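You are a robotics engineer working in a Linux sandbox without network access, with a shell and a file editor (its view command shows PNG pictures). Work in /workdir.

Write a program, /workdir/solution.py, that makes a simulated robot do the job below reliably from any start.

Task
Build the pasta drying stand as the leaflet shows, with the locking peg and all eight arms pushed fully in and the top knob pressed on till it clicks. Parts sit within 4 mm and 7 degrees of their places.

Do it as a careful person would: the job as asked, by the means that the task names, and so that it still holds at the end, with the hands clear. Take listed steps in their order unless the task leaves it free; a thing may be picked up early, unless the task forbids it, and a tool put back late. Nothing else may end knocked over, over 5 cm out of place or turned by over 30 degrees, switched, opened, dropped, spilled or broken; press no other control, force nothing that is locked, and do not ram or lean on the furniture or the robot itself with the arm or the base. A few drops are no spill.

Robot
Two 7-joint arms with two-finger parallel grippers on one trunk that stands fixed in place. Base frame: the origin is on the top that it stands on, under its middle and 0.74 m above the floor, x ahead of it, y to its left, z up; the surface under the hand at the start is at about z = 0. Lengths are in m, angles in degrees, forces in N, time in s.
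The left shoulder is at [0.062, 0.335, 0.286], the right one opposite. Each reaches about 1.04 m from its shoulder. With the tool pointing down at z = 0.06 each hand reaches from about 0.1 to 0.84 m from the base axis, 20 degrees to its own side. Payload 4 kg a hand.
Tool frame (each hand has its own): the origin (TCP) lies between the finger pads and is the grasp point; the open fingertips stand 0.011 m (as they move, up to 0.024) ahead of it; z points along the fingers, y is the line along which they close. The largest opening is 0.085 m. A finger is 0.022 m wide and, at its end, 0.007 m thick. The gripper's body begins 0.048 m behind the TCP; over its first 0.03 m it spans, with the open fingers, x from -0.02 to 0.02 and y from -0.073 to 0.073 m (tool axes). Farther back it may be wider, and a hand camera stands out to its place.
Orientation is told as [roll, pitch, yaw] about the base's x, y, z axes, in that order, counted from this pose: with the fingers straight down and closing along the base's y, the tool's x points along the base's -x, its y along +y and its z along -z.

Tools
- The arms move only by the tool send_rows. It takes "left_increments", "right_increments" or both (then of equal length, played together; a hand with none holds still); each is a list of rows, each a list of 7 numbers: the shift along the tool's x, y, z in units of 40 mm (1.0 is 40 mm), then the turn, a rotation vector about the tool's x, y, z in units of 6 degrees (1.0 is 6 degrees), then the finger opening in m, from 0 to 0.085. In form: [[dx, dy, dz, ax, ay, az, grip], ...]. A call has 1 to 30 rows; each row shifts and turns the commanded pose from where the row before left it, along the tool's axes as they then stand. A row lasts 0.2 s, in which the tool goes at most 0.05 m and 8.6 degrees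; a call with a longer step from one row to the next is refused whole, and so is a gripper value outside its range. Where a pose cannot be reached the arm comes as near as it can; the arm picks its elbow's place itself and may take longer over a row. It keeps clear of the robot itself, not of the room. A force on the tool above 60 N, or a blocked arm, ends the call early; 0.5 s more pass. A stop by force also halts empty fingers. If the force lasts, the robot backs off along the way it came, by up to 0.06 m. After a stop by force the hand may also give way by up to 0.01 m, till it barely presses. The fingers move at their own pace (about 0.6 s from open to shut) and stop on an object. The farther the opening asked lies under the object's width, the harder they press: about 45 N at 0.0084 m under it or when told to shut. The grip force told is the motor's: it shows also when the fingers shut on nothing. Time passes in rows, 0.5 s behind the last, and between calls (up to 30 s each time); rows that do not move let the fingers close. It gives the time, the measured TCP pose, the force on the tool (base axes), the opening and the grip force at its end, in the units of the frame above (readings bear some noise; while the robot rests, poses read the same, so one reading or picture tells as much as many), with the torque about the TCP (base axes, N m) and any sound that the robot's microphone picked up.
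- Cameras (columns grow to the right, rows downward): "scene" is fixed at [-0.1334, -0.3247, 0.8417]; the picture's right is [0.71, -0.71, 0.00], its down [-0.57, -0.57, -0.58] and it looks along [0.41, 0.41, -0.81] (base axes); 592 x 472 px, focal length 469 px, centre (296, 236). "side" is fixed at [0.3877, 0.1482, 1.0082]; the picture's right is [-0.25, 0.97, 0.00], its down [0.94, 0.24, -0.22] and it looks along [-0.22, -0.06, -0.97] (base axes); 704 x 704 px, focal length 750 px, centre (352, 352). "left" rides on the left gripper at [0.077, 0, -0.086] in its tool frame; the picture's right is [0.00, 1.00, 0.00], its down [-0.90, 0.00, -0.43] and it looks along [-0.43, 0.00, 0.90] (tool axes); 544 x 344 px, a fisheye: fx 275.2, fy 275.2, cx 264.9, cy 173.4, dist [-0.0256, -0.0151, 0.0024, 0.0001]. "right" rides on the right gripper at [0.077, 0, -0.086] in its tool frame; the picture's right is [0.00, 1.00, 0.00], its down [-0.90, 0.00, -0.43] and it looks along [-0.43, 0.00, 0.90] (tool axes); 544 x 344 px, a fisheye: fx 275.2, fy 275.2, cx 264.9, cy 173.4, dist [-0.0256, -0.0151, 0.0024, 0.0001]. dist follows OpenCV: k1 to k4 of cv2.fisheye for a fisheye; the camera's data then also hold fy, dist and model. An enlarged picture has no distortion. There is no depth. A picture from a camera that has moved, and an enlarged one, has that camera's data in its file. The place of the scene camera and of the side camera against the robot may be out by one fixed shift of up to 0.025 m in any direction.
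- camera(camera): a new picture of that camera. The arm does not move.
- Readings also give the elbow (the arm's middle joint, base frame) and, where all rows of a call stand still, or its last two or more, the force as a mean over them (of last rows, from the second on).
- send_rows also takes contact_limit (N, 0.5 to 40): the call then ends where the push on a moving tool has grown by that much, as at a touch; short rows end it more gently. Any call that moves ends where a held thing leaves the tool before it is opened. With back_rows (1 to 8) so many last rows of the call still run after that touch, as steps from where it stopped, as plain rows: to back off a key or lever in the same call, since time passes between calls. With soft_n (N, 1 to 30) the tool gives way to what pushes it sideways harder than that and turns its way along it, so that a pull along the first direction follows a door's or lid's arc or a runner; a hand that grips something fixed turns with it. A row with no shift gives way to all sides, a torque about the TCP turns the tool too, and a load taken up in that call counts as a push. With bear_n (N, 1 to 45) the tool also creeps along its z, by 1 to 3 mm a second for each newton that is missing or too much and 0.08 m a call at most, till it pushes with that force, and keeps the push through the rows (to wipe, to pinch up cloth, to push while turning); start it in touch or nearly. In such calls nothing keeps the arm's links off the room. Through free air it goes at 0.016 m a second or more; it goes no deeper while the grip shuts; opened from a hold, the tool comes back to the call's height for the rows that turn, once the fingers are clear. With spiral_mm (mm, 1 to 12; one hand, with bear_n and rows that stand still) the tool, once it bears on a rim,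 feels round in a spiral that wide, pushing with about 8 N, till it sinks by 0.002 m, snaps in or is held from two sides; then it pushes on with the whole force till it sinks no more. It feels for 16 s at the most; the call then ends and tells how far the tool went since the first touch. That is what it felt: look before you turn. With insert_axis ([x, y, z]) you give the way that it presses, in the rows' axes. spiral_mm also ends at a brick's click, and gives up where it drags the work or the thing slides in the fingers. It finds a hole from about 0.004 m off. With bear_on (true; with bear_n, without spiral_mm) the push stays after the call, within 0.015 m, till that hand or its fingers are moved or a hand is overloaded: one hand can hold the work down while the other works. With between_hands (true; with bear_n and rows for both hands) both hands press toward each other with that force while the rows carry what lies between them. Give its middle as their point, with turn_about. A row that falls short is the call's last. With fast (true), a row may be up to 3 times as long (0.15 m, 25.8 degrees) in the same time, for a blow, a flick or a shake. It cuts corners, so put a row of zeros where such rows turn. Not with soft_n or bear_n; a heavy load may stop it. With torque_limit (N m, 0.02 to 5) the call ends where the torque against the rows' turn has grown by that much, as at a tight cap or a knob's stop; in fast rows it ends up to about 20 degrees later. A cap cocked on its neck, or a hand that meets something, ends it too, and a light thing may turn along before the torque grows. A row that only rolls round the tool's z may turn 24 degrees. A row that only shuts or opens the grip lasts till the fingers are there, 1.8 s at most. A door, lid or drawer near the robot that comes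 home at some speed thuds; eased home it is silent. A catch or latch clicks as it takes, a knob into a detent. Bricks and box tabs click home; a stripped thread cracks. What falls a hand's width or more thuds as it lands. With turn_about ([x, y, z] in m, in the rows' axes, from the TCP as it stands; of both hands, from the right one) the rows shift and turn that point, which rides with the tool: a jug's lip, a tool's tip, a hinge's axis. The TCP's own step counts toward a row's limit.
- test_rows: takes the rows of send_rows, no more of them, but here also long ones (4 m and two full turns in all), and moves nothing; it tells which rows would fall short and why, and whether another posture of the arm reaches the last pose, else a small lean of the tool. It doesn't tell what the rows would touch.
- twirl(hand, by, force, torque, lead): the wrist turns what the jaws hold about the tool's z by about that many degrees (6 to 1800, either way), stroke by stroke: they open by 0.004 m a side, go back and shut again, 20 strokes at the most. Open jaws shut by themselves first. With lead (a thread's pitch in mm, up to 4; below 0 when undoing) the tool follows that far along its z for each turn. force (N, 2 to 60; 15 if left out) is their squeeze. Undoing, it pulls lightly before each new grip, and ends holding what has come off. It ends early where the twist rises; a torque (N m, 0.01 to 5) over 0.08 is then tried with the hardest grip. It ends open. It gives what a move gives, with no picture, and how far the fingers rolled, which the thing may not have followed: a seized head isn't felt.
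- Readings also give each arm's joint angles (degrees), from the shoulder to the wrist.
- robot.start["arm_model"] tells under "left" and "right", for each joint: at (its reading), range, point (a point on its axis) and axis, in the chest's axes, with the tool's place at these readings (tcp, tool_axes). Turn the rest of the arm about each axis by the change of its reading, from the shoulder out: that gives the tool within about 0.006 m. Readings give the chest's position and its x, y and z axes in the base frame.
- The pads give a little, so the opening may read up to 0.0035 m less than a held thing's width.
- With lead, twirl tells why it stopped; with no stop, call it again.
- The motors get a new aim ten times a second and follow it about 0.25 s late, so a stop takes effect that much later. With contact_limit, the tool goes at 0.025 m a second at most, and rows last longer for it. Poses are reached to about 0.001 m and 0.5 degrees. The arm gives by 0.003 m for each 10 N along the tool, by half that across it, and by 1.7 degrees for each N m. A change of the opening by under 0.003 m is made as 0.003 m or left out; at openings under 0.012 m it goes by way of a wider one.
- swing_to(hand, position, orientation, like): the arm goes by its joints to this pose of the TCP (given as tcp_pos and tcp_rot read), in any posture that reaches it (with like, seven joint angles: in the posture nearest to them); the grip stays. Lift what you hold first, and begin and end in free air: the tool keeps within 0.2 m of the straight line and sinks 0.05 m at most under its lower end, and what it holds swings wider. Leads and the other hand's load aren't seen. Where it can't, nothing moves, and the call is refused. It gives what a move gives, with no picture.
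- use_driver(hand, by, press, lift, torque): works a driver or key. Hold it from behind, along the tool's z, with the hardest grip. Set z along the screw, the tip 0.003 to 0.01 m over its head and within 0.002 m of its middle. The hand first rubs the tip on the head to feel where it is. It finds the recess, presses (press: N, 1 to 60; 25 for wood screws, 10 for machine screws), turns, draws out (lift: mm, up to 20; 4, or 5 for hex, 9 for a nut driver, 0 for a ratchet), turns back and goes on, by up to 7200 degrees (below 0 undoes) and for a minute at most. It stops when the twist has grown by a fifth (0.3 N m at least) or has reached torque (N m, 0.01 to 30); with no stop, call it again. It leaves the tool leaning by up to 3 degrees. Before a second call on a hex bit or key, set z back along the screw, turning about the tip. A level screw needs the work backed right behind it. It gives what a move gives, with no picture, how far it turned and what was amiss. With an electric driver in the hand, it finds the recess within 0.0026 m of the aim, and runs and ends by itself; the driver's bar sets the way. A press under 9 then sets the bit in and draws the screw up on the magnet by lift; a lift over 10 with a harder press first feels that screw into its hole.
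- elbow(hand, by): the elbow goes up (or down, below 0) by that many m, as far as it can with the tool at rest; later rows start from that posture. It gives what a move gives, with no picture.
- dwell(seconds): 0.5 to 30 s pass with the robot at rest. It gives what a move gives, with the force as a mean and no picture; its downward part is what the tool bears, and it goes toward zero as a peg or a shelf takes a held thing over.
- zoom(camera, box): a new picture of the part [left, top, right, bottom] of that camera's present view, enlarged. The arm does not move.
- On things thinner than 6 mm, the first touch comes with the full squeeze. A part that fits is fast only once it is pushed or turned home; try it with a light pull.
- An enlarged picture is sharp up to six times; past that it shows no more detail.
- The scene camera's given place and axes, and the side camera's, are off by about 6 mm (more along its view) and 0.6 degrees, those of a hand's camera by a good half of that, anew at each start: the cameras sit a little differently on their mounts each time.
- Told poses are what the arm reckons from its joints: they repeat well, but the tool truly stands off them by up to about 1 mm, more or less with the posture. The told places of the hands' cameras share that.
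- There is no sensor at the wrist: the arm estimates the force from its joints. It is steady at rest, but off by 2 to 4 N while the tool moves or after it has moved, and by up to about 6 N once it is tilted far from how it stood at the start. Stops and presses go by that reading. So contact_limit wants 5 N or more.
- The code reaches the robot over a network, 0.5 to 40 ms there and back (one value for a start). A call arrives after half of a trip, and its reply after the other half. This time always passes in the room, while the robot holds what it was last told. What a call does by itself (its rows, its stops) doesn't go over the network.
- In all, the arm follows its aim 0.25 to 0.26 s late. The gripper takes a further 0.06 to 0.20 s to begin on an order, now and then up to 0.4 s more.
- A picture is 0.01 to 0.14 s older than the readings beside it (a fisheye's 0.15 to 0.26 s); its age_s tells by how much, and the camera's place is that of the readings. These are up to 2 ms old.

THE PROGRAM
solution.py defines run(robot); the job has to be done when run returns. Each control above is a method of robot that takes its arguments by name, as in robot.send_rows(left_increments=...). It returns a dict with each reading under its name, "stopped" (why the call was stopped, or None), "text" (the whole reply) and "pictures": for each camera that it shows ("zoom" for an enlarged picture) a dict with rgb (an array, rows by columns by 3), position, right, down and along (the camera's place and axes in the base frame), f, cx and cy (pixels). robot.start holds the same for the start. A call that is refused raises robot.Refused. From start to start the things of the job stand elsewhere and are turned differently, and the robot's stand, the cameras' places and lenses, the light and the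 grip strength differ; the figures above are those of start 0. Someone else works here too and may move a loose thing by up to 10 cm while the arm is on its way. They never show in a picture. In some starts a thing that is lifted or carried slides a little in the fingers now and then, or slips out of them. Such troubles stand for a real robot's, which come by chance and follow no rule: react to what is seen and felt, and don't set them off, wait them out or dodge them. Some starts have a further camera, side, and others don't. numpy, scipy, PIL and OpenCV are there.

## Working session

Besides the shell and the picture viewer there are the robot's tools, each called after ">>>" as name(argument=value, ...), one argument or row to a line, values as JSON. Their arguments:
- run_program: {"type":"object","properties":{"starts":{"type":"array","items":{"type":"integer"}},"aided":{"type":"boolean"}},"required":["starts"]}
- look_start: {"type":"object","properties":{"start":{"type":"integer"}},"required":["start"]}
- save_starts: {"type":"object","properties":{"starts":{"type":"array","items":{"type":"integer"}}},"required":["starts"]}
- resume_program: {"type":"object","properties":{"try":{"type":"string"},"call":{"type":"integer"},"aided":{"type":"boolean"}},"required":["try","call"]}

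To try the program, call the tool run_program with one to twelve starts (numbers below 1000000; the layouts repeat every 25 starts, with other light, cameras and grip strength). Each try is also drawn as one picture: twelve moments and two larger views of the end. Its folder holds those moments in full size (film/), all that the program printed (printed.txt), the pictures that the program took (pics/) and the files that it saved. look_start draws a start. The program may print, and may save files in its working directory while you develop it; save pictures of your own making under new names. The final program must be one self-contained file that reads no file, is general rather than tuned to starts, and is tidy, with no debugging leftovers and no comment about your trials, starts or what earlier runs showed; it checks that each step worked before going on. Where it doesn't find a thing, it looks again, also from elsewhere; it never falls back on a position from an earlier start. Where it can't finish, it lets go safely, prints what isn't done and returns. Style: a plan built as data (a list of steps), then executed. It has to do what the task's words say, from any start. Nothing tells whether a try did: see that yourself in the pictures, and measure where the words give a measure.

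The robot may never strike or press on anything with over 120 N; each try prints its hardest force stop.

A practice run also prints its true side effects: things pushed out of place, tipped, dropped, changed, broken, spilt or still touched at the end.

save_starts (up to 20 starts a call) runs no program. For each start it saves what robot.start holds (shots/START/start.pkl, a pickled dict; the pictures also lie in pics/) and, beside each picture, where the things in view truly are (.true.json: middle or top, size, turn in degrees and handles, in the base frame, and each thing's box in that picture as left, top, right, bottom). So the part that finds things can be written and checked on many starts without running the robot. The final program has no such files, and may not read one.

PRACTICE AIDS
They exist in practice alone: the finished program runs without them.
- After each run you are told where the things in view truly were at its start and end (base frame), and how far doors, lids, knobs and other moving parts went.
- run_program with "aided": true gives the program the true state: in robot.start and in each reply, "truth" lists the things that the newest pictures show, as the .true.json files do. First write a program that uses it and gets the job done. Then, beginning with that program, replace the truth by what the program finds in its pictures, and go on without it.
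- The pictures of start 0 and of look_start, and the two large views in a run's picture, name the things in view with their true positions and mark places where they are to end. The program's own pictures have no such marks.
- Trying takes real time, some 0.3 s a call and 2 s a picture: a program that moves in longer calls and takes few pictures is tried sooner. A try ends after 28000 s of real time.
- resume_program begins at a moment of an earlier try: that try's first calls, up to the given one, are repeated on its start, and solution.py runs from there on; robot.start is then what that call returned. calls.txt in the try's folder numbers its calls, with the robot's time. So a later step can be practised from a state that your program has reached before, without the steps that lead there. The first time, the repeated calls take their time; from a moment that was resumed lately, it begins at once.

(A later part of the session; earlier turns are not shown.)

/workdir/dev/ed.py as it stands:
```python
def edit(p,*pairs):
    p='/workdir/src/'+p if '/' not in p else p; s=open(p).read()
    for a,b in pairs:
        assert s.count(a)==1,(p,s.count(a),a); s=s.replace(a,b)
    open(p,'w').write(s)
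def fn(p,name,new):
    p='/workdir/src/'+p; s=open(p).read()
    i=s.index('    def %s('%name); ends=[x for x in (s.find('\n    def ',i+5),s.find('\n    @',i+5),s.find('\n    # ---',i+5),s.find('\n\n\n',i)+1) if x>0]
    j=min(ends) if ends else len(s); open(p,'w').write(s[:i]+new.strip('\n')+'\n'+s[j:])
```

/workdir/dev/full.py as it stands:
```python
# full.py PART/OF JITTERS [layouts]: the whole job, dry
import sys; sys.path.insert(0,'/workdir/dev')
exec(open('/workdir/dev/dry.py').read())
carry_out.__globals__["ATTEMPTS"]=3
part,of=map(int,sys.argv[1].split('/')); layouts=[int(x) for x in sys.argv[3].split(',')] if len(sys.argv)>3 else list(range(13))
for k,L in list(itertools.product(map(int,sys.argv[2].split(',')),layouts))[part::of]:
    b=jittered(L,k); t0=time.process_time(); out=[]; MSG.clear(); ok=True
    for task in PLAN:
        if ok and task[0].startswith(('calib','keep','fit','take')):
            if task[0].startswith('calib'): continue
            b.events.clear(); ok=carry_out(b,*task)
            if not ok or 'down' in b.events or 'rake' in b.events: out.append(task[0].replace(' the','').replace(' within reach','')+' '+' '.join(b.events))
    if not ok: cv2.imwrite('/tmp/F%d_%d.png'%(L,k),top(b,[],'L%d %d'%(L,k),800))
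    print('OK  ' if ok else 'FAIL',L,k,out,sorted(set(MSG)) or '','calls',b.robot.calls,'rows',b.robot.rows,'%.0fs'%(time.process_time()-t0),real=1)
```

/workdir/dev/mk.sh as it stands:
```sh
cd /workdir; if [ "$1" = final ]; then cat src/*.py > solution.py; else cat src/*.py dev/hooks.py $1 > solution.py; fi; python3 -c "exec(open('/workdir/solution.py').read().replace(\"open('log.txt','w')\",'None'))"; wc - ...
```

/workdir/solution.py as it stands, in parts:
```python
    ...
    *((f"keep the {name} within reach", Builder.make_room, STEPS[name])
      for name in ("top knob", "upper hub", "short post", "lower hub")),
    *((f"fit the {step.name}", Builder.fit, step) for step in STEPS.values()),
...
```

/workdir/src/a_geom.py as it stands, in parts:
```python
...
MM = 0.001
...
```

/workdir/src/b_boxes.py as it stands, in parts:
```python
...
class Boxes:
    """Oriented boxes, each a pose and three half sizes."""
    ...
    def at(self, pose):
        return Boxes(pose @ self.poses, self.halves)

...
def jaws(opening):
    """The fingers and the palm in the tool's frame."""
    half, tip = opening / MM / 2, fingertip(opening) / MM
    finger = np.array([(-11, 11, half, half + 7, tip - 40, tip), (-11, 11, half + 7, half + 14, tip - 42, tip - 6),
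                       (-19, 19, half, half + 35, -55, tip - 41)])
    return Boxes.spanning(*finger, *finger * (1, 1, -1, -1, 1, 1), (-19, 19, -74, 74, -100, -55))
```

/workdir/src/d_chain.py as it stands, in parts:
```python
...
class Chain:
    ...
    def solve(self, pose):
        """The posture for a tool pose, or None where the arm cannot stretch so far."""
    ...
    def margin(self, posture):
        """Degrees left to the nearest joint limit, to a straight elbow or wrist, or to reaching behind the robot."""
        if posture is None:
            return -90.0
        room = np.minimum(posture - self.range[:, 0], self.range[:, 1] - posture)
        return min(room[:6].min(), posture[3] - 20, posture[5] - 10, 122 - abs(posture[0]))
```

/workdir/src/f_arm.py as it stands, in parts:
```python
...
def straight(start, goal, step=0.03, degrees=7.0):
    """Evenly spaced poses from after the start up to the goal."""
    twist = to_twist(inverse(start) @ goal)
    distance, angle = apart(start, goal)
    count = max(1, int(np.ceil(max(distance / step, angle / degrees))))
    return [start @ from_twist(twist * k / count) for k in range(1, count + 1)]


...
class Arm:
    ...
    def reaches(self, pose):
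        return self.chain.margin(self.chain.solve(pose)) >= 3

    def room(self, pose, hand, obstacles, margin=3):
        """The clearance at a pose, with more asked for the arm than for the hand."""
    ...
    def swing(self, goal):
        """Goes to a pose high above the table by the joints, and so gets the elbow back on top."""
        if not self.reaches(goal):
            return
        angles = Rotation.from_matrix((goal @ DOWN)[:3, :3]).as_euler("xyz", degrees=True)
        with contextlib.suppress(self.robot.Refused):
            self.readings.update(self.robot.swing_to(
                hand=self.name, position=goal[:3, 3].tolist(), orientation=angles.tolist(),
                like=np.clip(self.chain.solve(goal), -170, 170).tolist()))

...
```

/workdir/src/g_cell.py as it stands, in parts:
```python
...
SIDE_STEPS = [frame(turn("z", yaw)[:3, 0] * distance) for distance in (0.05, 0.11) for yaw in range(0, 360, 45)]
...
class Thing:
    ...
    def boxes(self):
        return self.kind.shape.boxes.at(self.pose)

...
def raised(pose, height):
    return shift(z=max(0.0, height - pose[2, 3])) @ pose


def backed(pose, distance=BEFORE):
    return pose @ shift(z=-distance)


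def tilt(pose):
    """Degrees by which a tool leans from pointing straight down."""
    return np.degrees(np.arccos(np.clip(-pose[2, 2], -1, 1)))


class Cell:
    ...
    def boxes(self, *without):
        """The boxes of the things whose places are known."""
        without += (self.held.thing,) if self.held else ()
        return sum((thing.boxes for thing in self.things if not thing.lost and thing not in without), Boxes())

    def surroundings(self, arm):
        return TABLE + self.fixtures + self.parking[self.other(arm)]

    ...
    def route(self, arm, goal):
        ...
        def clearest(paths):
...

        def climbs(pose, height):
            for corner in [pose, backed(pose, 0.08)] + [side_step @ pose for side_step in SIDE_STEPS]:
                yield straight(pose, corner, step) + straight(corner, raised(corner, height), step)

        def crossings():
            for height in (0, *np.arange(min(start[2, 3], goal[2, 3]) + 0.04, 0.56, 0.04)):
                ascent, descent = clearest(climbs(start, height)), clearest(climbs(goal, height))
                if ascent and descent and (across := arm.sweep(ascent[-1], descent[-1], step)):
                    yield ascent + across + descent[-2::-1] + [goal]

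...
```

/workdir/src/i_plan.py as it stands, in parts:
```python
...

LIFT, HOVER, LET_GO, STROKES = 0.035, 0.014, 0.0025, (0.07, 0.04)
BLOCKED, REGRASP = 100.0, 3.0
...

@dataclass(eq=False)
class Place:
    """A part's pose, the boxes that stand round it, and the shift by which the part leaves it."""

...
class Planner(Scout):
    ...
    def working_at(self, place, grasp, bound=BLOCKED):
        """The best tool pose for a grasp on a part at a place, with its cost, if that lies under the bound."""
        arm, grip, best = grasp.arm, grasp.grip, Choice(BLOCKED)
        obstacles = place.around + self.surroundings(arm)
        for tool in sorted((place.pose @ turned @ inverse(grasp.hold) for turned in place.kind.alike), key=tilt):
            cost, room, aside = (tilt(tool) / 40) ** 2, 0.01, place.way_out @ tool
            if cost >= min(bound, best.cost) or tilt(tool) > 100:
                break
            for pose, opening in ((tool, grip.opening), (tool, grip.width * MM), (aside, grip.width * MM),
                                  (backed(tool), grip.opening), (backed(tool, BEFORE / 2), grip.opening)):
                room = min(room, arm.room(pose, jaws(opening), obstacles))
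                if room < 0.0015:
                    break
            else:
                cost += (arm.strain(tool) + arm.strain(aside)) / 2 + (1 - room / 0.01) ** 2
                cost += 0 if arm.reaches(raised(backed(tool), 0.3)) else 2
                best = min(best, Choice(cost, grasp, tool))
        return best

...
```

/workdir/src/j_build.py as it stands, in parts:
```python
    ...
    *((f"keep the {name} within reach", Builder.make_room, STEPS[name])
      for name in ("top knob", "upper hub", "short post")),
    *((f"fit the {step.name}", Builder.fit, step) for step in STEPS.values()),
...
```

View /tmp/a.png

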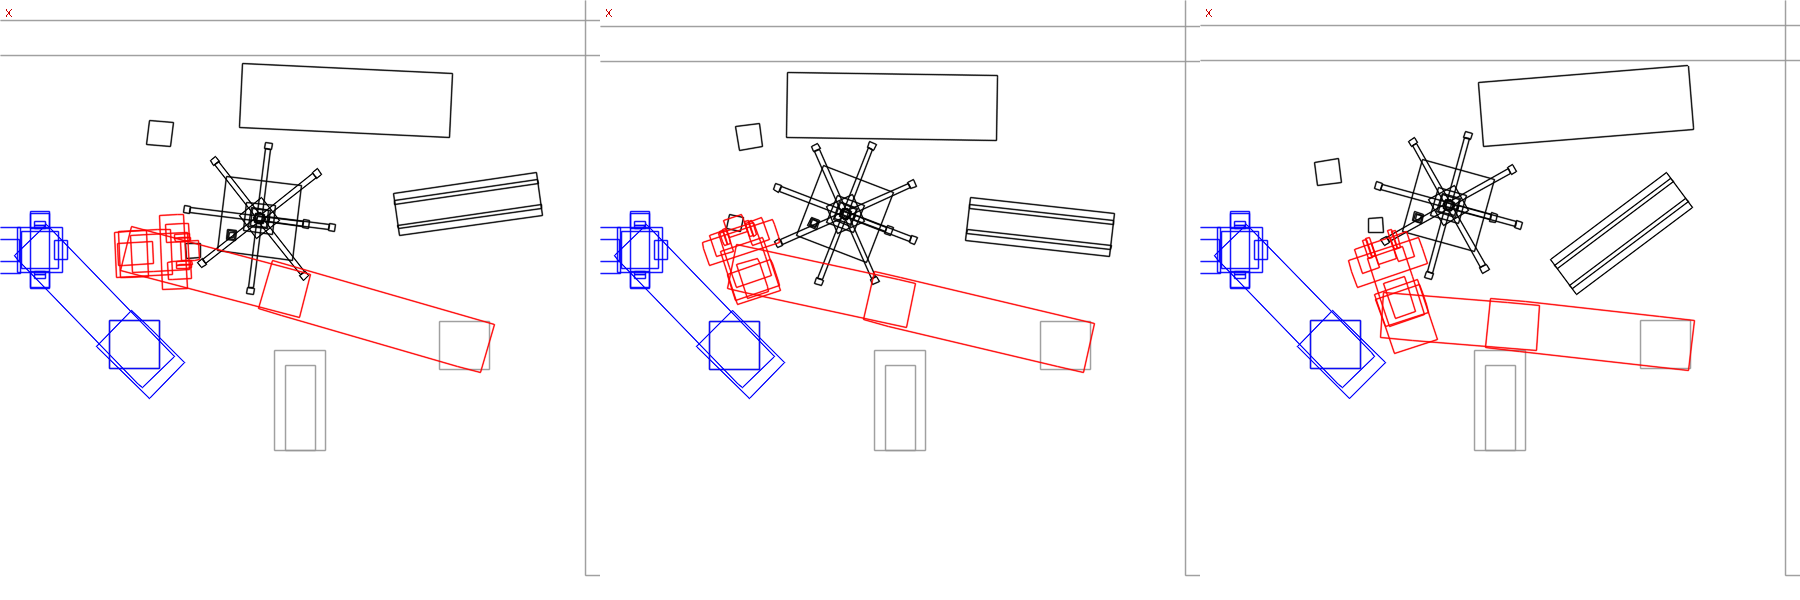

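```bash
cd /workdir/dev && pkill -f dev/full.py; cat /tmp/f1.txt /tmp/f2.txt | grep -E "FAIL|way" | cut -c1-200; cat > /tmp/e7.py <<'EOF'
from ed import edit, fn
edit('g_cell.py',
('''        def climbs(pose, height):
            for corner in [pose, backed(pose, 0.08)] + [side_step @ pose for side_step in SIDE_STEPS]:
                yield straight(pose, corner, step) + straight(corner, raised(corner, height), step)

''',''),
('clearest(climbs(start, height)), clearest(climbs(goal, height))','clearest(climbs(start, height, step)), clearest(climbs(goal, height, step))'),
('''def tilt(pose):
''','''def climbs(pose, height, step):
    """The ways from a pose up to a height: straight, or after a step back or aside."""
    for corner in [pose, backed(pose, 0.08)] + [side_step @ pose for side_step in SIDE_STEPS]:
        yield straight(pose, corner, step) + straight(corner, raised(corner, height), step)


def tilt(pose):
'''))
edit('i_plan.py',
('''@dataclass(eq=False)
class Place:
''','''def detour(arm, pose, hand, obstacles):
    """What speaks against a pose for the sake of the way from there to above the stand."""
    wanted = min(0.005, arm.room(pose, hand, obstacles) - 0.0005)
    for rank, path in enumerate(climbs(pose, ABOVE, 0.03)):
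        if all(arm.room(stop, hand, obstacles) > wanted for stop in path):
            return min(rank, 1)
    return BLOCKED


@dataclass(eq=False)
class Place:
'''),
('''LIFT, HOVER, LET_GO, STROKES = 0.035, 0.014, 0.0025, (0.07, 0.04)''','''LIFT, HOVER, LET_GO, ABOVE, STROKES = 0.035, 0.014, 0.0025, 0.31, (0.07, 0.04)'''),
('''        obstacles = place.around + self.surroundings(arm)
        for tool in sorted(''','''        obstacles = place.around + self.surroundings(arm)
        loaded = jaws(grip.width * MM) + (place.kind.shape.boxes.at(grasp.hold) if grip.width else Boxes())
        for tool in sorted('''),
('''                cost += 0 if arm.reaches(raised(backed(tool), 0.3)) else 2
''','''                for pose, hand in ((backed(tool), jaws(grip.opening)), (aside, loaded)):
                    cost += detour(arm, pose, hand, obstacles) if cost < min(bound, best.cost) else BLOCKED
'''))
EOF
PYTHONPATH=. python3 /tmp/e7.py; cd ..; grep -n "reaches" src/*.py; export OMP_NUM_THREADS=1 OPENBLAS_NUM_THREADS=1
python3 dev/full.py 0/2 2,0,1,3,4 > /tmp/f1.txt 2>&1 &
python3 dev/full.py 1/2 2,0,1,3,4 > /tmp/f2.txt 2>&1 &
sleep 570; cat /tmp/f1.txt /tmp/f2.txt | cut -c1-250
```

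```text
OK   1 2 [] ['fit the top knob: the right arm has no clear way'] calls 260 rows 2176 35s
FAIL 11 2 ['fit top knob take:r take:r take:r'] ['fit the top knob: the right arm has no clear way'] calls 243 rows 2136 50s
OK   7 1 [] ['fit the top knob: the right arm has no clear way'] calls 262 rows 2260 39s
OK   11 1 [] ['fit the top knob: the right arm has no clear way'] calls 266 rows 2266 39s
src/f_arm.py:68:    def reaches(self, pose):
src/f_arm.py:97:        if not self.reaches(goal):
OK   0 2 ['keep short post take:r down']  calls 271 rows 2325 76s
OK   2 2 ['fit locking peg take:r down take:l']  calls 276 rows 2510 104s
OK   4 2 ['fit locking peg take:r down take:l']  calls 274 rows 2437 82s
OK   6 2 ['keep top knob take:r down']  calls 262 rows 2107 90s
OK   8 2 []  calls 261 rows 2239 55s
OK   10 2 ['fit locking peg take:r down take:l']  calls 277 rows 2466 77s
OK   12 2 []  calls 260 rows 2204 77s
OK   1 2 ['keep top knob take:r down']  calls 275 rows 2377 79s
OK   3 2 ['fit locking peg take:r down take:l']  calls 276 rows 2398 87s
OK   5 2 []  calls 267 rows 2345 65s
OK   7 2 ['fit locking peg take:r down take:l']  calls 275 rows 2392 80s
OK   9 2 []  calls 262 rows 2245 59s
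OK   11 2 ['keep top knob take:r down']  calls 281 rows 2526 83s
OK   0 0 ['keep short post take:r down', 'fit lower hub rake take:r down take:r']  calls 308 rows 2842 96s
```

```bash
cd /workdir/dev && pkill -f dev/full.py; cat > /tmp/e8.py <<'EOF'
from ed import edit, fn
edit('j_build.py',('''      for name in ("top knob", "upper hub", "short post")),''','''      for name in ("top knob", "upper hub", "short post", "lower hub")),'''))
edit('f_arm.py',('''    def reaches(self, pose):
        return self.chain.margin(self.chain.solve(pose)) >= 3

''',''),('''        if not self.reaches(goal):
            return
''','''        posture = self.chain.solve(goal)
        if self.chain.margin(posture) < 3:
            return
'''),('like=np.clip(self.chain.solve(goal), -170, 170)','like=np.clip(posture, -170, 170)'))
EOF
PYTHONPATH=. python3 /tmp/e8.py; cd ..; export OMP_NUM_THREADS=1 OPENBLAS_NUM_THREADS=1
python3 dev/full.py 0/2 0,1,3,4 > /tmp/f1.txt 2>&1 &
python3 dev/full.py 1/2 0,1,3,4 > /tmp/f2.txt 2>&1 &
sleep 575; cat /tmp/f1.txt /tmp/f2.txt | cut -c1-250
```

```text
OK   0 0 ['keep short post take:r down', 'keep lower hub take:r down']  calls 287 rows 2496 80s
OK   2 0 ['fit locking peg take:r down take:l']  calls 281 rows 2515 95s
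OK   4 0 ['fit locking peg take:r down take:l']  calls 277 rows 2483 84s
OK   6 0 ['keep lower hub take:r down']  calls 271 rows 2281 71s
OK   8 0 ['keep top knob take:r down', 'fit locking peg take:r down take:l']  calls 293 rows 2621 86s
OK   10 0 ['fit locking peg take:r down take:l']  calls 279 rows 2474 65s
OK   12 0 []  calls 256 rows 2141 50s
OK   1 0 ['keep top knob take:r down']  calls 273 rows 2349 109s
OK   3 0 ['fit locking peg take:r down take:l']  calls 275 rows 2403 92s
OK   5 0 []  calls 261 rows 2208 69s
OK   7 0 []  calls 258 rows 2102 65s
OK   9 0 []  calls 261 rows 2210 65s
OK   11 0 ['keep top knob take:r down']  calls 278 rows 2391 69s
OK   0 1 ['keep lower hub take:r down']  calls 273 rows 2353 54s
```

```bash
sleep 578; cat /tmp/f1.txt /tmp/f2.txt | grep -v " 0 \[" | cut -c1-250
```

```text
OK   1 1 ['keep top knob take:r down']  calls 277 rows 2439 70s
OK   3 1 ['fit locking peg take:r down take:l']  calls 278 rows 2419 66s
OK   5 1 []  calls 264 rows 2329 46s
OK   7 1 []  calls 260 rows 2198 45s
OK   9 1 []  calls 264 rows 2272 47s
OK   11 1 ['keep top knob take:r down']  calls 279 rows 2434 66s
OK   0 3 ['keep short post take:r down', 'keep lower hub take:r down']  calls 287 rows 2473 51s
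OK   2 3 ['keep upper hub take:r down', 'fit locking peg take:r down take:r', 'fit lower hub rake take:r']  calls 298 rows 2719 96s
OK   4 3 ['fit locking peg take:r down take:l']  calls 279 rows 2503 66s
OK   6 3 []  calls 255 rows 2053 46s
OK   0 1 ['keep lower hub take:r down']  calls 273 rows 2353 54s
OK   2 1 []  calls 260 rows 2219 49s
OK   4 1 ['keep upper hub take:r down', 'fit locking peg take:r down take:l']  calls 284 rows 2458 86s
OK   6 1 []  calls 257 rows 2167 45s
OK   8 1 ['fit locking peg take:r down take:l']  calls 283 rows 2549 57s
OK   10 1 []  calls 258 rows 2188 46s
OK   12 1 ['fit locking peg take:r down take:l']  calls 280 rows 2463 59s
OK   1 3 []  calls 263 rows 2212 45s
OK   3 3 ['keep top knob take:r down', 'fit locking peg take:r down take:l']  calls 292 rows 2627 82s
OK   5 3 []  calls 263 rows 2204 51s
OK   7 3 []  calls 259 rows 2177 45s
OK   9 3 []  calls 260 rows 2243 49s
```

```bash
sleep 578
```

```text
(no output)
```

```bash
sleep 300; pgrep -f full.py; cat /tmp/f1.txt /tmp/f2.txt | wc -l; cat /tmp/f1.txt /tmp/f2.txt | grep -E "FAIL|rake|: " | cut -c1-300
```

```text
52
OK   2 3 ['keep upper hub take:r down', 'fit locking peg take:r down take:r', 'fit lower hub rake take:r']  calls 298 rows 2719 96s
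```

```bash
cd /workdir && sh dev/mk.sh && export OMP_NUM_THREADS=1 OPENBLAS_NUM_THREADS=1 && (nice -n 19 python3 dev/mc.py 0/1 1,2,3 "upper hub,short post,top knob" > /tmp/mc1.txt 2>&1 &) ; sleep 1; echo started
```

```text
2119 solution.py
started
```

>>> run_program(
  starts=[28,27],
  aided=true,
)

```text
start 28: the program ran to its end; ended at 1625 s after 658 calls; force stops 0; side effects: none; picture: runs/034_start28/film.png
truly, at the start (base frame, m): marble base middle [0.278, 0.102, 0.034], turned -81.0 degrees; tall post middle [0.424, 0.235, 0.087], turned -112.0 degrees; locking peg middle [0.216, -0.373, 0.021], turned -175.0 degrees; square hub middle [0.104, 0.165, 0.014], turned -86.0 degrees; drying arm middle [0.192, -0.118, 0.021], turned -175.0 degrees; drying arm middle [0.195, -0.15, 0.021], turned -175.0 degrees; drying arm middle [0.198, -0.182, 0.021], turned -175.0 degrees; drying arm middle [0.2, -0.214, 0.021], turned -175.0 degrees; square hub middle [0.191, 0.249, 0.014], turned -112.0 degrees; drying arm middle [0.203, -0.246, 0.021], turned -175.0 degrees; drying arm middle [0.206, -0.277, 0.021], turned -175.0 degrees; drying arm middle [0.208, -0.309, 0.021], turned -175.0 degrees; drying arm middle [0.211, -0.341, 0.021], turned -175.0 degrees; short post middle [0.248, 0.353, 0.043], turned -124.0 degrees; noodle wand middle [0.349, 0.36, 0.062], turned -84.0 degrees; top knob middle [0.292, 0.255, 0.014], turned -62.0 degrees
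truly, at the end (base frame, m): marble base middle [0.278, 0.102, 0.034], turned -81.0 degrees; tall post middle [0.278, 0.102, 0.111], turned -81.0 degrees; locking peg middle [0.284, 0.055, 0.05], turned -81.0 degrees; square hub middle [0.277, 0.101, 0.237], turned 144.0 degrees; drying arm middle [0.29, 0.021, 0.16], turned -81.0 degrees; drying arm middle [0.358, 0.113, 0.16], turned 8.0 degrees; drying arm middle [0.264, 0.181, 0.161], turned 100.0 degrees; drying arm middle [0.197, 0.089, 0.161], turned -171.0 degrees; square hub middle [0.277, 0.101, 0.163], turned 9.0 degrees; drying arm middle [0.343, 0.053, 0.234], turned -36.0 degrees; drying arm middle [0.326, 0.167, 0.234], turned 53.0 degrees; drying arm middle [0.213, 0.151, 0.234], turned 141.0 degrees; drying arm middle [0.105, 0.073, 0.006], turned -39.0 degrees; short post middle [0.277, 0.101, 0.22], turned 9.0 degrees; noodle wand middle [0.23, 0.147, 0.08], turned -96.0 degrees; top knob middle [0.292, 0.255, 0.014], turned -62.0 degrees
fit the upper arm 4: the upper arm 4 is not in its place
fit the upper arm 4: the drying arm cannot be taken the right way
DEV TIME LIMIT
calls 659 real 3002 cpu 645

start 27: the program ran to its end; ended at 1365 s after 729 calls; force stops 0; side effects: none; picture: runs/034_start27/film.png
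truly, at the start (base frame, m): marble base middle [0.259, 0.078, 0.034], turned -60.0 degrees; tall post middle [0.345, 0.241, 0.087], turned -72.0 degrees; locking peg middle [0.211, -0.414, 0.021], turned -178.0 degrees; square hub middle [0.057, 0.136, 0.014], turned -79.0 degrees; drying arm middle [0.199, -0.158, 0.021], turned -178.0 degrees; drying arm middle [0.2, -0.19, 0.021], turned -178.0 degrees; drying arm middle [0.201, -0.222, 0.021], turned -178.0 degrees; drying arm middle [0.203, -0.254, 0.021], turned -178.0 degrees; square hub middle [0.158, 0.24, 0.014], turned -94.0 degrees; drying arm middle [0.204, -0.286, 0.021], turned -178.0 degrees; drying arm middle [0.205, -0.318, 0.021], turned -178.0 degrees; drying arm middle [0.206, -0.35, 0.021], turned -178.0 degrees; drying arm middle [0.207, -0.382, 0.021], turned -178.0 degrees; short post middle [0.307, 0.333, 0.043], turned -119.0 degrees; noodle wand middle [0.223, 0.38, 0.062], turned -113.0 degrees; top knob middle [0.244, 0.247, 0.014], turned -87.0 degrees
truly, at the end (base frame, m): marble base middle [0.259, 0.078, 0.034], turned -60.0 degrees; tall post middle [0.259, 0.078, 0.111], turned -60.0 degrees; locking peg middle [0.283, 0.036, 0.05], turned -60.0 degrees; square hub middle [0.258, 0.077, 0.237], turned 165.0 degrees; drying arm middle [0.301, 0.009, 0.16], turned -59.0 degrees; drying arm middle [0.329, 0.12, 0.16], turned 31.0 degrees; drying arm middle [0.217, 0.148, 0.16], turned 122.0 degrees; drying arm middle [0.19, 0.036, 0.16], turned -149.0 degrees; square hub middle [0.259, 0.078, 0.163], turned 31.0 degrees; drying arm middle [0.282, 0.157, 0.233], turned 73.0 degrees; drying arm middle [0.236, -0.001, 0.234], turned -106.0 degrees; drying arm middle [0.181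, 0.101, 0.235], turned 163.0 degrees; drying arm middle [0.337, 0.059, 0.234], turned -12.0 degrees; short post middle [0.259, 0.078, 0.22], turned 120.0 degrees; noodle wand middle [0.198, 0.103, 0.08], turned 90.0 degrees; top knob middle [0.259, 0.078, 0.265], turned 140.0 degrees
fit the upper arm 2: the upper arm 2 is not fully home
fit the upper arm 2: the upper arm 2 is not fully home
fit the upper arm 2: the upper arm 2 is not fully home
fit the upper arm 2: the upper arm 2 is not fully home
the stand is built
calls 729 real 2383 cpu 150
```

```bash
cd /workdir; awk '/===== fit the upper arm 3/,0' runs/034_start28/log.txt | cut -c1-210 | head -110
```

```text
[455 853s] ===== fit the upper arm 3
[455 853s] plan ('upper arm 3', array([ 209., -309.,   20.]), ('left', 'grip', 1, 'tilt 25', 'cost 2.3'), None) cpu 3.0
[457 869s]     swing_to left {} [0.238, -0.2872, 0.3596] F [-1.4, 0.3, -1.8] op 0.0187 
[459 872s]   measure drying arm 1 sup 0.87 d [ 0.4 -0.2 -0.6] [-0.1 -0.2 -0. ] sd [0.5 0.4 0.4] err [ 1.2 -0.  -0.7] tilt 0
[461 875s]     send_rows left {'contact_limit': 12.0} [0.2186, -0.3036, 0.0389] F [-1.1, -0.4, -1.7] op 0.0187 
[465 885s]   measure group26 1 sup 0.65 d [1.  0.4 0.2] [ 0.1 -0.   0.4] sd [0.6 0.6 0.6] 
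[466 885s]   measure hub 1 sup 0.75 d [-0.3 -0.3  0.7] [-0.   0.4  0.5] sd [0.4 0.4 0.5] err [ 0.2 -0.9  0.9] tilt 0
[470 888s]   measure drying arm 3 sup 0.77 d [0.8 0.1 0. ] [ 0.   1.1 -0. ] sd [0.4 0.2 0.2] err [ 0.5 -0.2  0.5] tilt 32
[470 888s]   measure drying arm 3 sup 0.78 d [ 0.7  0.1 -0.1] [ 0.   1.6 -0. ] sd [0.4 0.2 0.3] err [ 0.6 -0.4  1.1] tilt 32
[470 888s]   measure drying arm 3 sup 0.78 d [ 0.7  0.1 -0.1] [ 0.   1.7 -0. ] sd [0.4 0.2 0.3] err [ 0.6 -0.4  1.1] tilt 32
[473 891s]   measure hub 1 sup 0.00 d [ 0. -0. -0.] [ 0. -0. -0.] sd [0.4 1.  1. ] err [ 0.2 -0.9  0.9] tilt 0
[476 894s]     send_rows left {'contact_limit': 8.0} [0.2065, 0.1448, 0.2549] F [-1.8, 0.6, 1.4] op 0.0101 
[477 894s] sunk ('6.9 of 18.4', 'true out', '11.6') cpu 0.0
[478 896s]     send_rows left {'contact_limit': 8.0} [0.2176, 0.1378, 0.255] F [-1.2, 0.8, 1.3] op 0.0101 
[479 896s] sunk ('20.0 of 18.4', 'true out', '-0.1') cpu 0.0
[482 900s]   measure group26 1 sup 0.60 d [0.4 1.5 0.4] [0.  0.  0.2] sd [0.6 0.6 0.6] 
[483 900s]   measure hub 1 sup 0.69 d [-0.6 -0.3 -0.2] [-0.1  0.   0.9] sd [0.5 0.4 0.5] err [1.4 0.1 0.2] tilt 0
[484 900s]   measure drying arm 1 sup 0.82 d [0.2 0.6 0. ] [ 1.4 -0.3 -0. ] sd [0.5 0.3 0.6] err [ 0.5 -0.7  1.2] tilt 36
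[484 900s] look_over ('upper arm 3', array([-0.19,  0.6 ,  0.02]), 'true out', '-0.3', 'yaw 45.9') cpu 0.2
[484 900s] ===== fit the upper arm 4
[484 900s] plan ('upper arm 4', array([ 211., -341.,   20.]), ('left', 'grip', 1, 'tilt 25', 'cost 2.1'), None) cpu 2.4
[486 906s]   measure drying arm 1 sup 0.86 d [-0.3 -0.  -0.5] [-0.1  0.  -0. ] sd [0.5 0.4 0.4] err [ 0.7 -0.2 -0.2] tilt 0
[488 910s]     send_rows left {'contact_limit': 12.0} [0.221, -0.3352, 0.0383] F [-0.3, 0.9, 0.2] op 0.0184 
[492 920s]   measure group26 1 sup 0.55 d [-1.8  0.3 -0.8] [ 0.4  0.2 -0.8] sd [0.7 0.7 0.6] 
[493 920s]   measure hub 1 sup 0.67 d [-0.1  0.  -1.4] [ 0.  -0.2  0.5] sd [0.4 0.4 0.6] err [-0.2  1.  -2.2] tilt 0
[497 923s]   measure drying arm 3 sup 0.74 d [ 0.6 -0.4 -0.5] [-0.4  1.2  0.1] sd [0.5 0.2 0.3] err [-0.2  0.6  1.7] tilt 23
[497 923s]   measure drying arm 3 sup 0.76 d [ 0.7 -0.4 -0.7] [-0.4  1.6  0.1] sd [0.5 0.2 0.3] err [-0.1  0.7  2.1] tilt 23
[497 923s]   measure drying arm 3 sup 0.76 d [ 0.7 -0.4 -0.7] [-0.4  1.6  0.1] sd [0.5 0.2 0.3] err [-0.1  0.8  2.2] tilt 23
[500 926s]   measure hub 1 sup 0.00 d [-0. -0.  0.] [-0. -0. -0.] sd [1.  0.4 1. ] err [-0.2  1.  -2.2] tilt 0
[503 929s]     send_rows left {'contact_limit': 8.0} [0.2289, 0.0332, 0.2501] F [-0.8, -0.5, -0.7] op 0.0101 
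[504 929s] sunk ('7.3 of 18.4', 'true out', '18.3') cpu 0.0
[505 932s]     send_rows left {'contact_limit': 8.0} [0.2329, 0.0424, 0.2515] F [-4.5, -5.3, 0.8] op 0.0097 
[506 932s] sunk ('17.0 of 18.4', 'true out', '19.5') cpu 0.0
[507 934s] NEW KEYS {'heard': 'thud, thud'}
[507 934s]     send_rows left {} [0.2329, 0.0426, 0.2516] F [-0.4, -0.4, -0.8] op 0.0194 heard: thud, thud
[509 935s]   measure group26 1 sup 0.66 d [0.9 0.  0.5] [0.2 0.1 0. ] sd [0.6 0.6 0.5] 
[510 935s]   measure hub 1 sup 0.64 d [ 0.6 -0.5  0. ] [-0.2  0.  -0.3] sd [0.4 0.5 0.5] err [1.1 0.  0.6] tilt 0
[511 935s]   measure drying arm 1 sup 0.07 d [-0.3  0.1  7.7] [-2.2 -0.5 -0. ] sd [0.6 0.4 1.1] err [-62.8   7.3  75.8] tilt 3
[513 941s]   measure group26 1 sup 0.73 d [-1.8 -2.2 -0. ] [-0.2  0.5  0.2] sd [0.7 0.6 0.5] 
[514 941s]   measure hub 1 sup 0.79 d [ 0.3 -0.1  0.5] [ 0.1 -0.1  0.7] sd [0.4 0.4 0.4] err [ 0.7 -0.2  0.4] tilt 0
[515 941s]   measure drying arm 1 sup 0.08 d [ 0.2 -0.1 -5.1] [ 0.4 -0.2  0. ] sd [0.5 0.4 0.6] err [ 35.7 -49.4  74. ] tilt 15
[517 946s]   measure group26 1 sup 0.65 d [0.8 0.9 0.1] [ 0.1  0.2 -0.2] sd [0.6 0.6 0.5] 
[518 946s]   measure hub 1 sup 0.79 d [0.5 0.2 0. ] [ 0.1 -0.  -0.5] sd [0.4 0.6 0.5] err [ 1.  -0.3  0.1] tilt 0
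[519 946s]   measure drying arm 1 sup 0.11 d [ 0.4 -0.  -9.8] [ 0.1  0.1 -0. ] sd [0.5 0.4 0.4] err [ 38.5 -45.4  73.2] tilt 15
[519 946s] TROUBLE the upper arm 4 is not in its place
[528 970s] whereabouts [[103.0, 75.0, 6.0], [308.0, 290.0, 6.0], [90.0, 50.0, 6.0], [191.0, 84.0, 25.0], [130.0, 93.0, 6.0]] cpu 7.5
[530 984s]   measure drying arm 1 sup 0.75 d [0.7 1.6 2.1] [ 1.2 -1.3 -0. ] sd [0.6 0.4 0.4] err [-0.9  0.8  1.1] tilt 20
[532 986s]   measure drying arm 2 sup 0.76 d [0.5 1.6 2.1] [ 1.2 -1.2 -0. ] sd [0.4 0.3 0.3] err [-0.9  0.8  1.2] tilt 20
[532 986s] relocate ('', '') cpu 9.6
[532 986s] plan ('upper arm 4', array([104.,  74.,   6.]), None, None) cpu 5.5
[536 1036s]     send_rows left {'contact_limit': 8.0} [0.1117, 0.0656, 0.0407] F [-1.9, 3.7, 1.6] op 0.0 
[537 1037s]     send_rows left {'contact_limit': 8.0} [0.1106, 0.0675, 0.0395] F [-1.0, 2.8, 0.3] op 0.0 
[538 1043s]     send_rows left {'contact_limit': 8.0} [0.1326, 0.012, 0.0389] F [-2.9, 3.8, 2.3] op 0.0 
[539 1045s]     send_rows left {'contact_limit': 8.0} [0.1362, 0.0026, 0.0391] F [-2.4, 2.7, 2.3] op 0.0 
[540 1047s] TROUBLE the left arm cannot go there
[540 1047s] TROUBLE the left arm cannot go there
[548 1068s] whereabouts [[104.0, 74.0, 6.0], [130.0, 93.0, 6.0], [90.0, 50.0, 6.0], [162.0, -29.0, 16.0], [200.0, 69.0, 34.0]] cpu 7.4
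[550 1082s]   measure drying arm 1 sup 0.72 d [ 0.1 -0.1  0.1] [-0.2 -0.6  0. ] sd [0.6 0.4 0.4] err [-0.6  0.7  0.8] tilt 20
[552 1084s]   measure drying arm 2 sup 0.73 d [0.2 0.  0.1] [-0.1 -0.7  0. ] sd [0.4 0.3 0.3] err [-0.6  0.8  0.7] tilt 20
[552 1084s] relocate ('', '') cpu 9.5
[552 1084s] rake [104.47  73.72   6.1 ] cpu 66.3
[552 1084s] plan ('upper arm 4', array([104.,  74.,   6.]), None, None) cpu 5.3
[556 1134s]     send_rows left {'contact_limit': 8.0} [0.1096, 0.0678, 0.0397] F [-0.1, 2.4, 1.1] op 0.0 
[557 1134s]     send_rows left {'contact_limit': 8.0} [0.1098, 0.0678, 0.0396] F [-0.1, 2.4, 1.0] op 0.0 
[558 1141s]     send_rows left {'contact_limit': 8.0} [0.1317, 0.0125, 0.0393] F [-0.8, 2.9, 3.1] op 0.0 
[559 1143s]     send_rows left {'contact_limit': 8.0} [0.1354, 0.0034, 0.039] F [-0.9, 3.6, 0.4] op 0.0 
[560 1144s] TROUBLE the left arm cannot go there
[560 1144s] TROUBLE the left arm cannot go there
[568 1166s] whereabouts [[104.0, 74.0, 6.0], [130.0, 93.0, 6.0], [90.0, 50.0, 6.0], [148.0, 98.0, 6.0], [160.0, 98.0, 6.0]] cpu 6.4
[570 1179s]   measure drying arm 1 sup 0.73 d [ 0.3 -0.1 -0. ] [-0.1 -0.6  0. ] sd [0.6 0.4 0.4] err [-0.6  0.7  0.6] tilt 20
[572 1180s]   measure drying arm 2 sup 0.74 d [0.3 0.  0.1] [ 0.  -0.7  0. ] sd [0.4 0.3 0.3] err [-0.5  0.7  0.6] tilt 20
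[572 1180s] relocate ('', '') cpu 9.3
[572 1180s] rake [104.6   73.63   6.1 ] cpu 70.0
[572 1180s] plan ('upper arm 4', array([105.,  74.,   6.]), None, None) cpu 5.0
[576 1230s]     send_rows left {'contact_limit': 8.0} [0.1106, 0.0687, 0.0402] F [-1.6, 3.0, 2.3] op 0.0 
[577 1231s]     send_rows left {'contact_limit': 8.0} [0.1108, 0.0687, 0.0401] F [-1.5, 3.0, 2.4] op 0.0 
[578 1237s]     send_rows left {'contact_limit': 8.0} [0.1327, 0.0136, 0.0391] F [-0.8, 2.9, 0.0] op 0.0 
[579 1239s]     send_rows left {'contact_limit': 8.0} [0.136, 0.0042, 0.0394] F [-0.1, 2.5, 0.5] op 0.0 
[580 1241s] TROUBLE the left arm cannot go there
[580 1241s] TROUBLE the left arm cannot go there
[588 1262s] whereabouts [[105.0, 74.0, 6.0], [128.0, 93.0, 6.0], [90.0, 50.0, 6.0], [205.0, 61.0, 34.0], [88.0, 35.0, 6.0]] cpu 7.3
[590 1280s]     swing_to left {} [0.1455, 0.0022, 0.3597] F [-1.7, 1.4, 0.3] op 0.0853 
[592 1282s]   measure drying arm 1 sup 0.73 d [ 0.1  0.2 -0.2] [ 0.1 -0.8 -0. ] sd [0.6 0.4 0.4] err [-0.5  0.8  0.9] tilt 20
[594 1284s]   measure drying arm 2 sup 0.74 d [ 0.2  0.1 -0.1] [ 0.1 -0.7 -0. ] sd [0.4 0.3 0.3] err [-0.5  0.7  0.8] tilt 20
[594 1284s] relocate ('', '') cpu 10.5
[594 1284s] rake [104.53  73.66   6.1 ] cpu 68.1
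[594 1284s] plan ('upper arm 4', array([105.,  74.,   6.]), None, None) cpu 5.8
[598 1334s]     send_rows left {'contact_limit': 8.0} [0.1108, 0.0655, 0.0411] F [-1.8, 2.8, 1.3] op 0.0 
[599 1334s]     send_rows left {'contact_limit': 8.0} [0.1104, 0.067, 0.0408] F [-1.1, 2.2, 1.3] op 0.0 
[600 1341s]     send_rows left {'contact_limit': 8.0} [0.1319, 0.0113, 0.0398] F [-2.5, 2.9, 1.4] op 0.0 
[601 1343s]     send_rows left {'contact_limit': 8.0} [0.136, 0.0022, 0.0395] F [0.0, 3.1, -0.7] op 0.0 
[602 1345s] TROUBLE the left arm cannot go there
[602 1345s] TROUBLE the left arm cannot go there
[610 1366s] whereabouts [[105.0, 74.0, 6.0], [90.0, 50.0, 6.0], [130.0, 93.0, 6.0], [90.0, 30.0, 6.0], [204.0, 69.0, 25.0]] cpu 7.6
[611 1383s]     swing_to left {} [0.1457, 0.002, 0.3601] F [-1.2, 1.9, 0.3] op 0.0853 
[613 1386s]   measure drying arm 1 sup 0.73 d [ 0.2 -0.1  0.1] [-0.  -0.6  0. ] sd [0.6 0.4 0.4] err [-0.5  0.6  0.7] tilt 20
[615 1388s]   measure drying arm 2 sup 0.74 d [ 0.3 -0.1 -0. ] [-0.  -0.7  0. ] sd [0.4 0.3 0.3] err [-0.5  0.7  0.6] tilt 20
[615 1388s] relocate ('', '') cpu 10.9
[615 1388s] rake [104.53  73.63   6.1 ] cpu 72.7
[615 1388s] TROUBLE the drying arm cannot be taken the right way
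[615 1388s] plan ('upper arm 4', array([105.,  74.,   6.]), None, None) cpu 6.1
[619 1437s]     send_rows left {'contact_limit': 8.0} [0.1098, 0.0685, 0.04] F [-0.7, 3.5, 1.0] op 0.0 
[620 1438s]     send_rows left {'contact_limit': 8.0} [0.11, 0.0683, 0.0401] F [-0.7, 3.4, 0.9] op 0.0 
[621 1444s]     send_rows left {'contact_limit': 8.0} [0.1324, 0.0128, 0.0385] F [-1.7, 3.4, 1.9] op 0.0 
[622 1446s]     send_rows left {'contact_limit': 8.0} [0.1357, 0.0034, 0.0386] F [-1.4, 3.9, 0.7] op 0.0 
[623 1448s] TROUBLE the left arm cannot go there
[623 1448s] TROUBLE the left arm cannot go there
[631 1469s] whereabouts [[105.0, 74.0, 6.0], [90.0, 50.0, 6.0], [130.0, 93.0, 6.0], [148.0, 98.0, 6.0], [204.0, 69.0, 25.0]] cpu 8.1
[633 1484s]   measure drying arm 1 sup 0.73 d [-0.1 -0.1  0. ] [-0.1 -0.7  0. ] sd [0.6 0.4 0.4] err [-0.4  0.6  1. ] tilt 20
[635 1485s]   measure drying arm 2 sup 0.74 d [ 0.1 -0.1 -0.1] [-0.  -0.7  0. ] sd [0.4 0.3 0.3] err [-0.6  0.6  0.9] tilt 20
```

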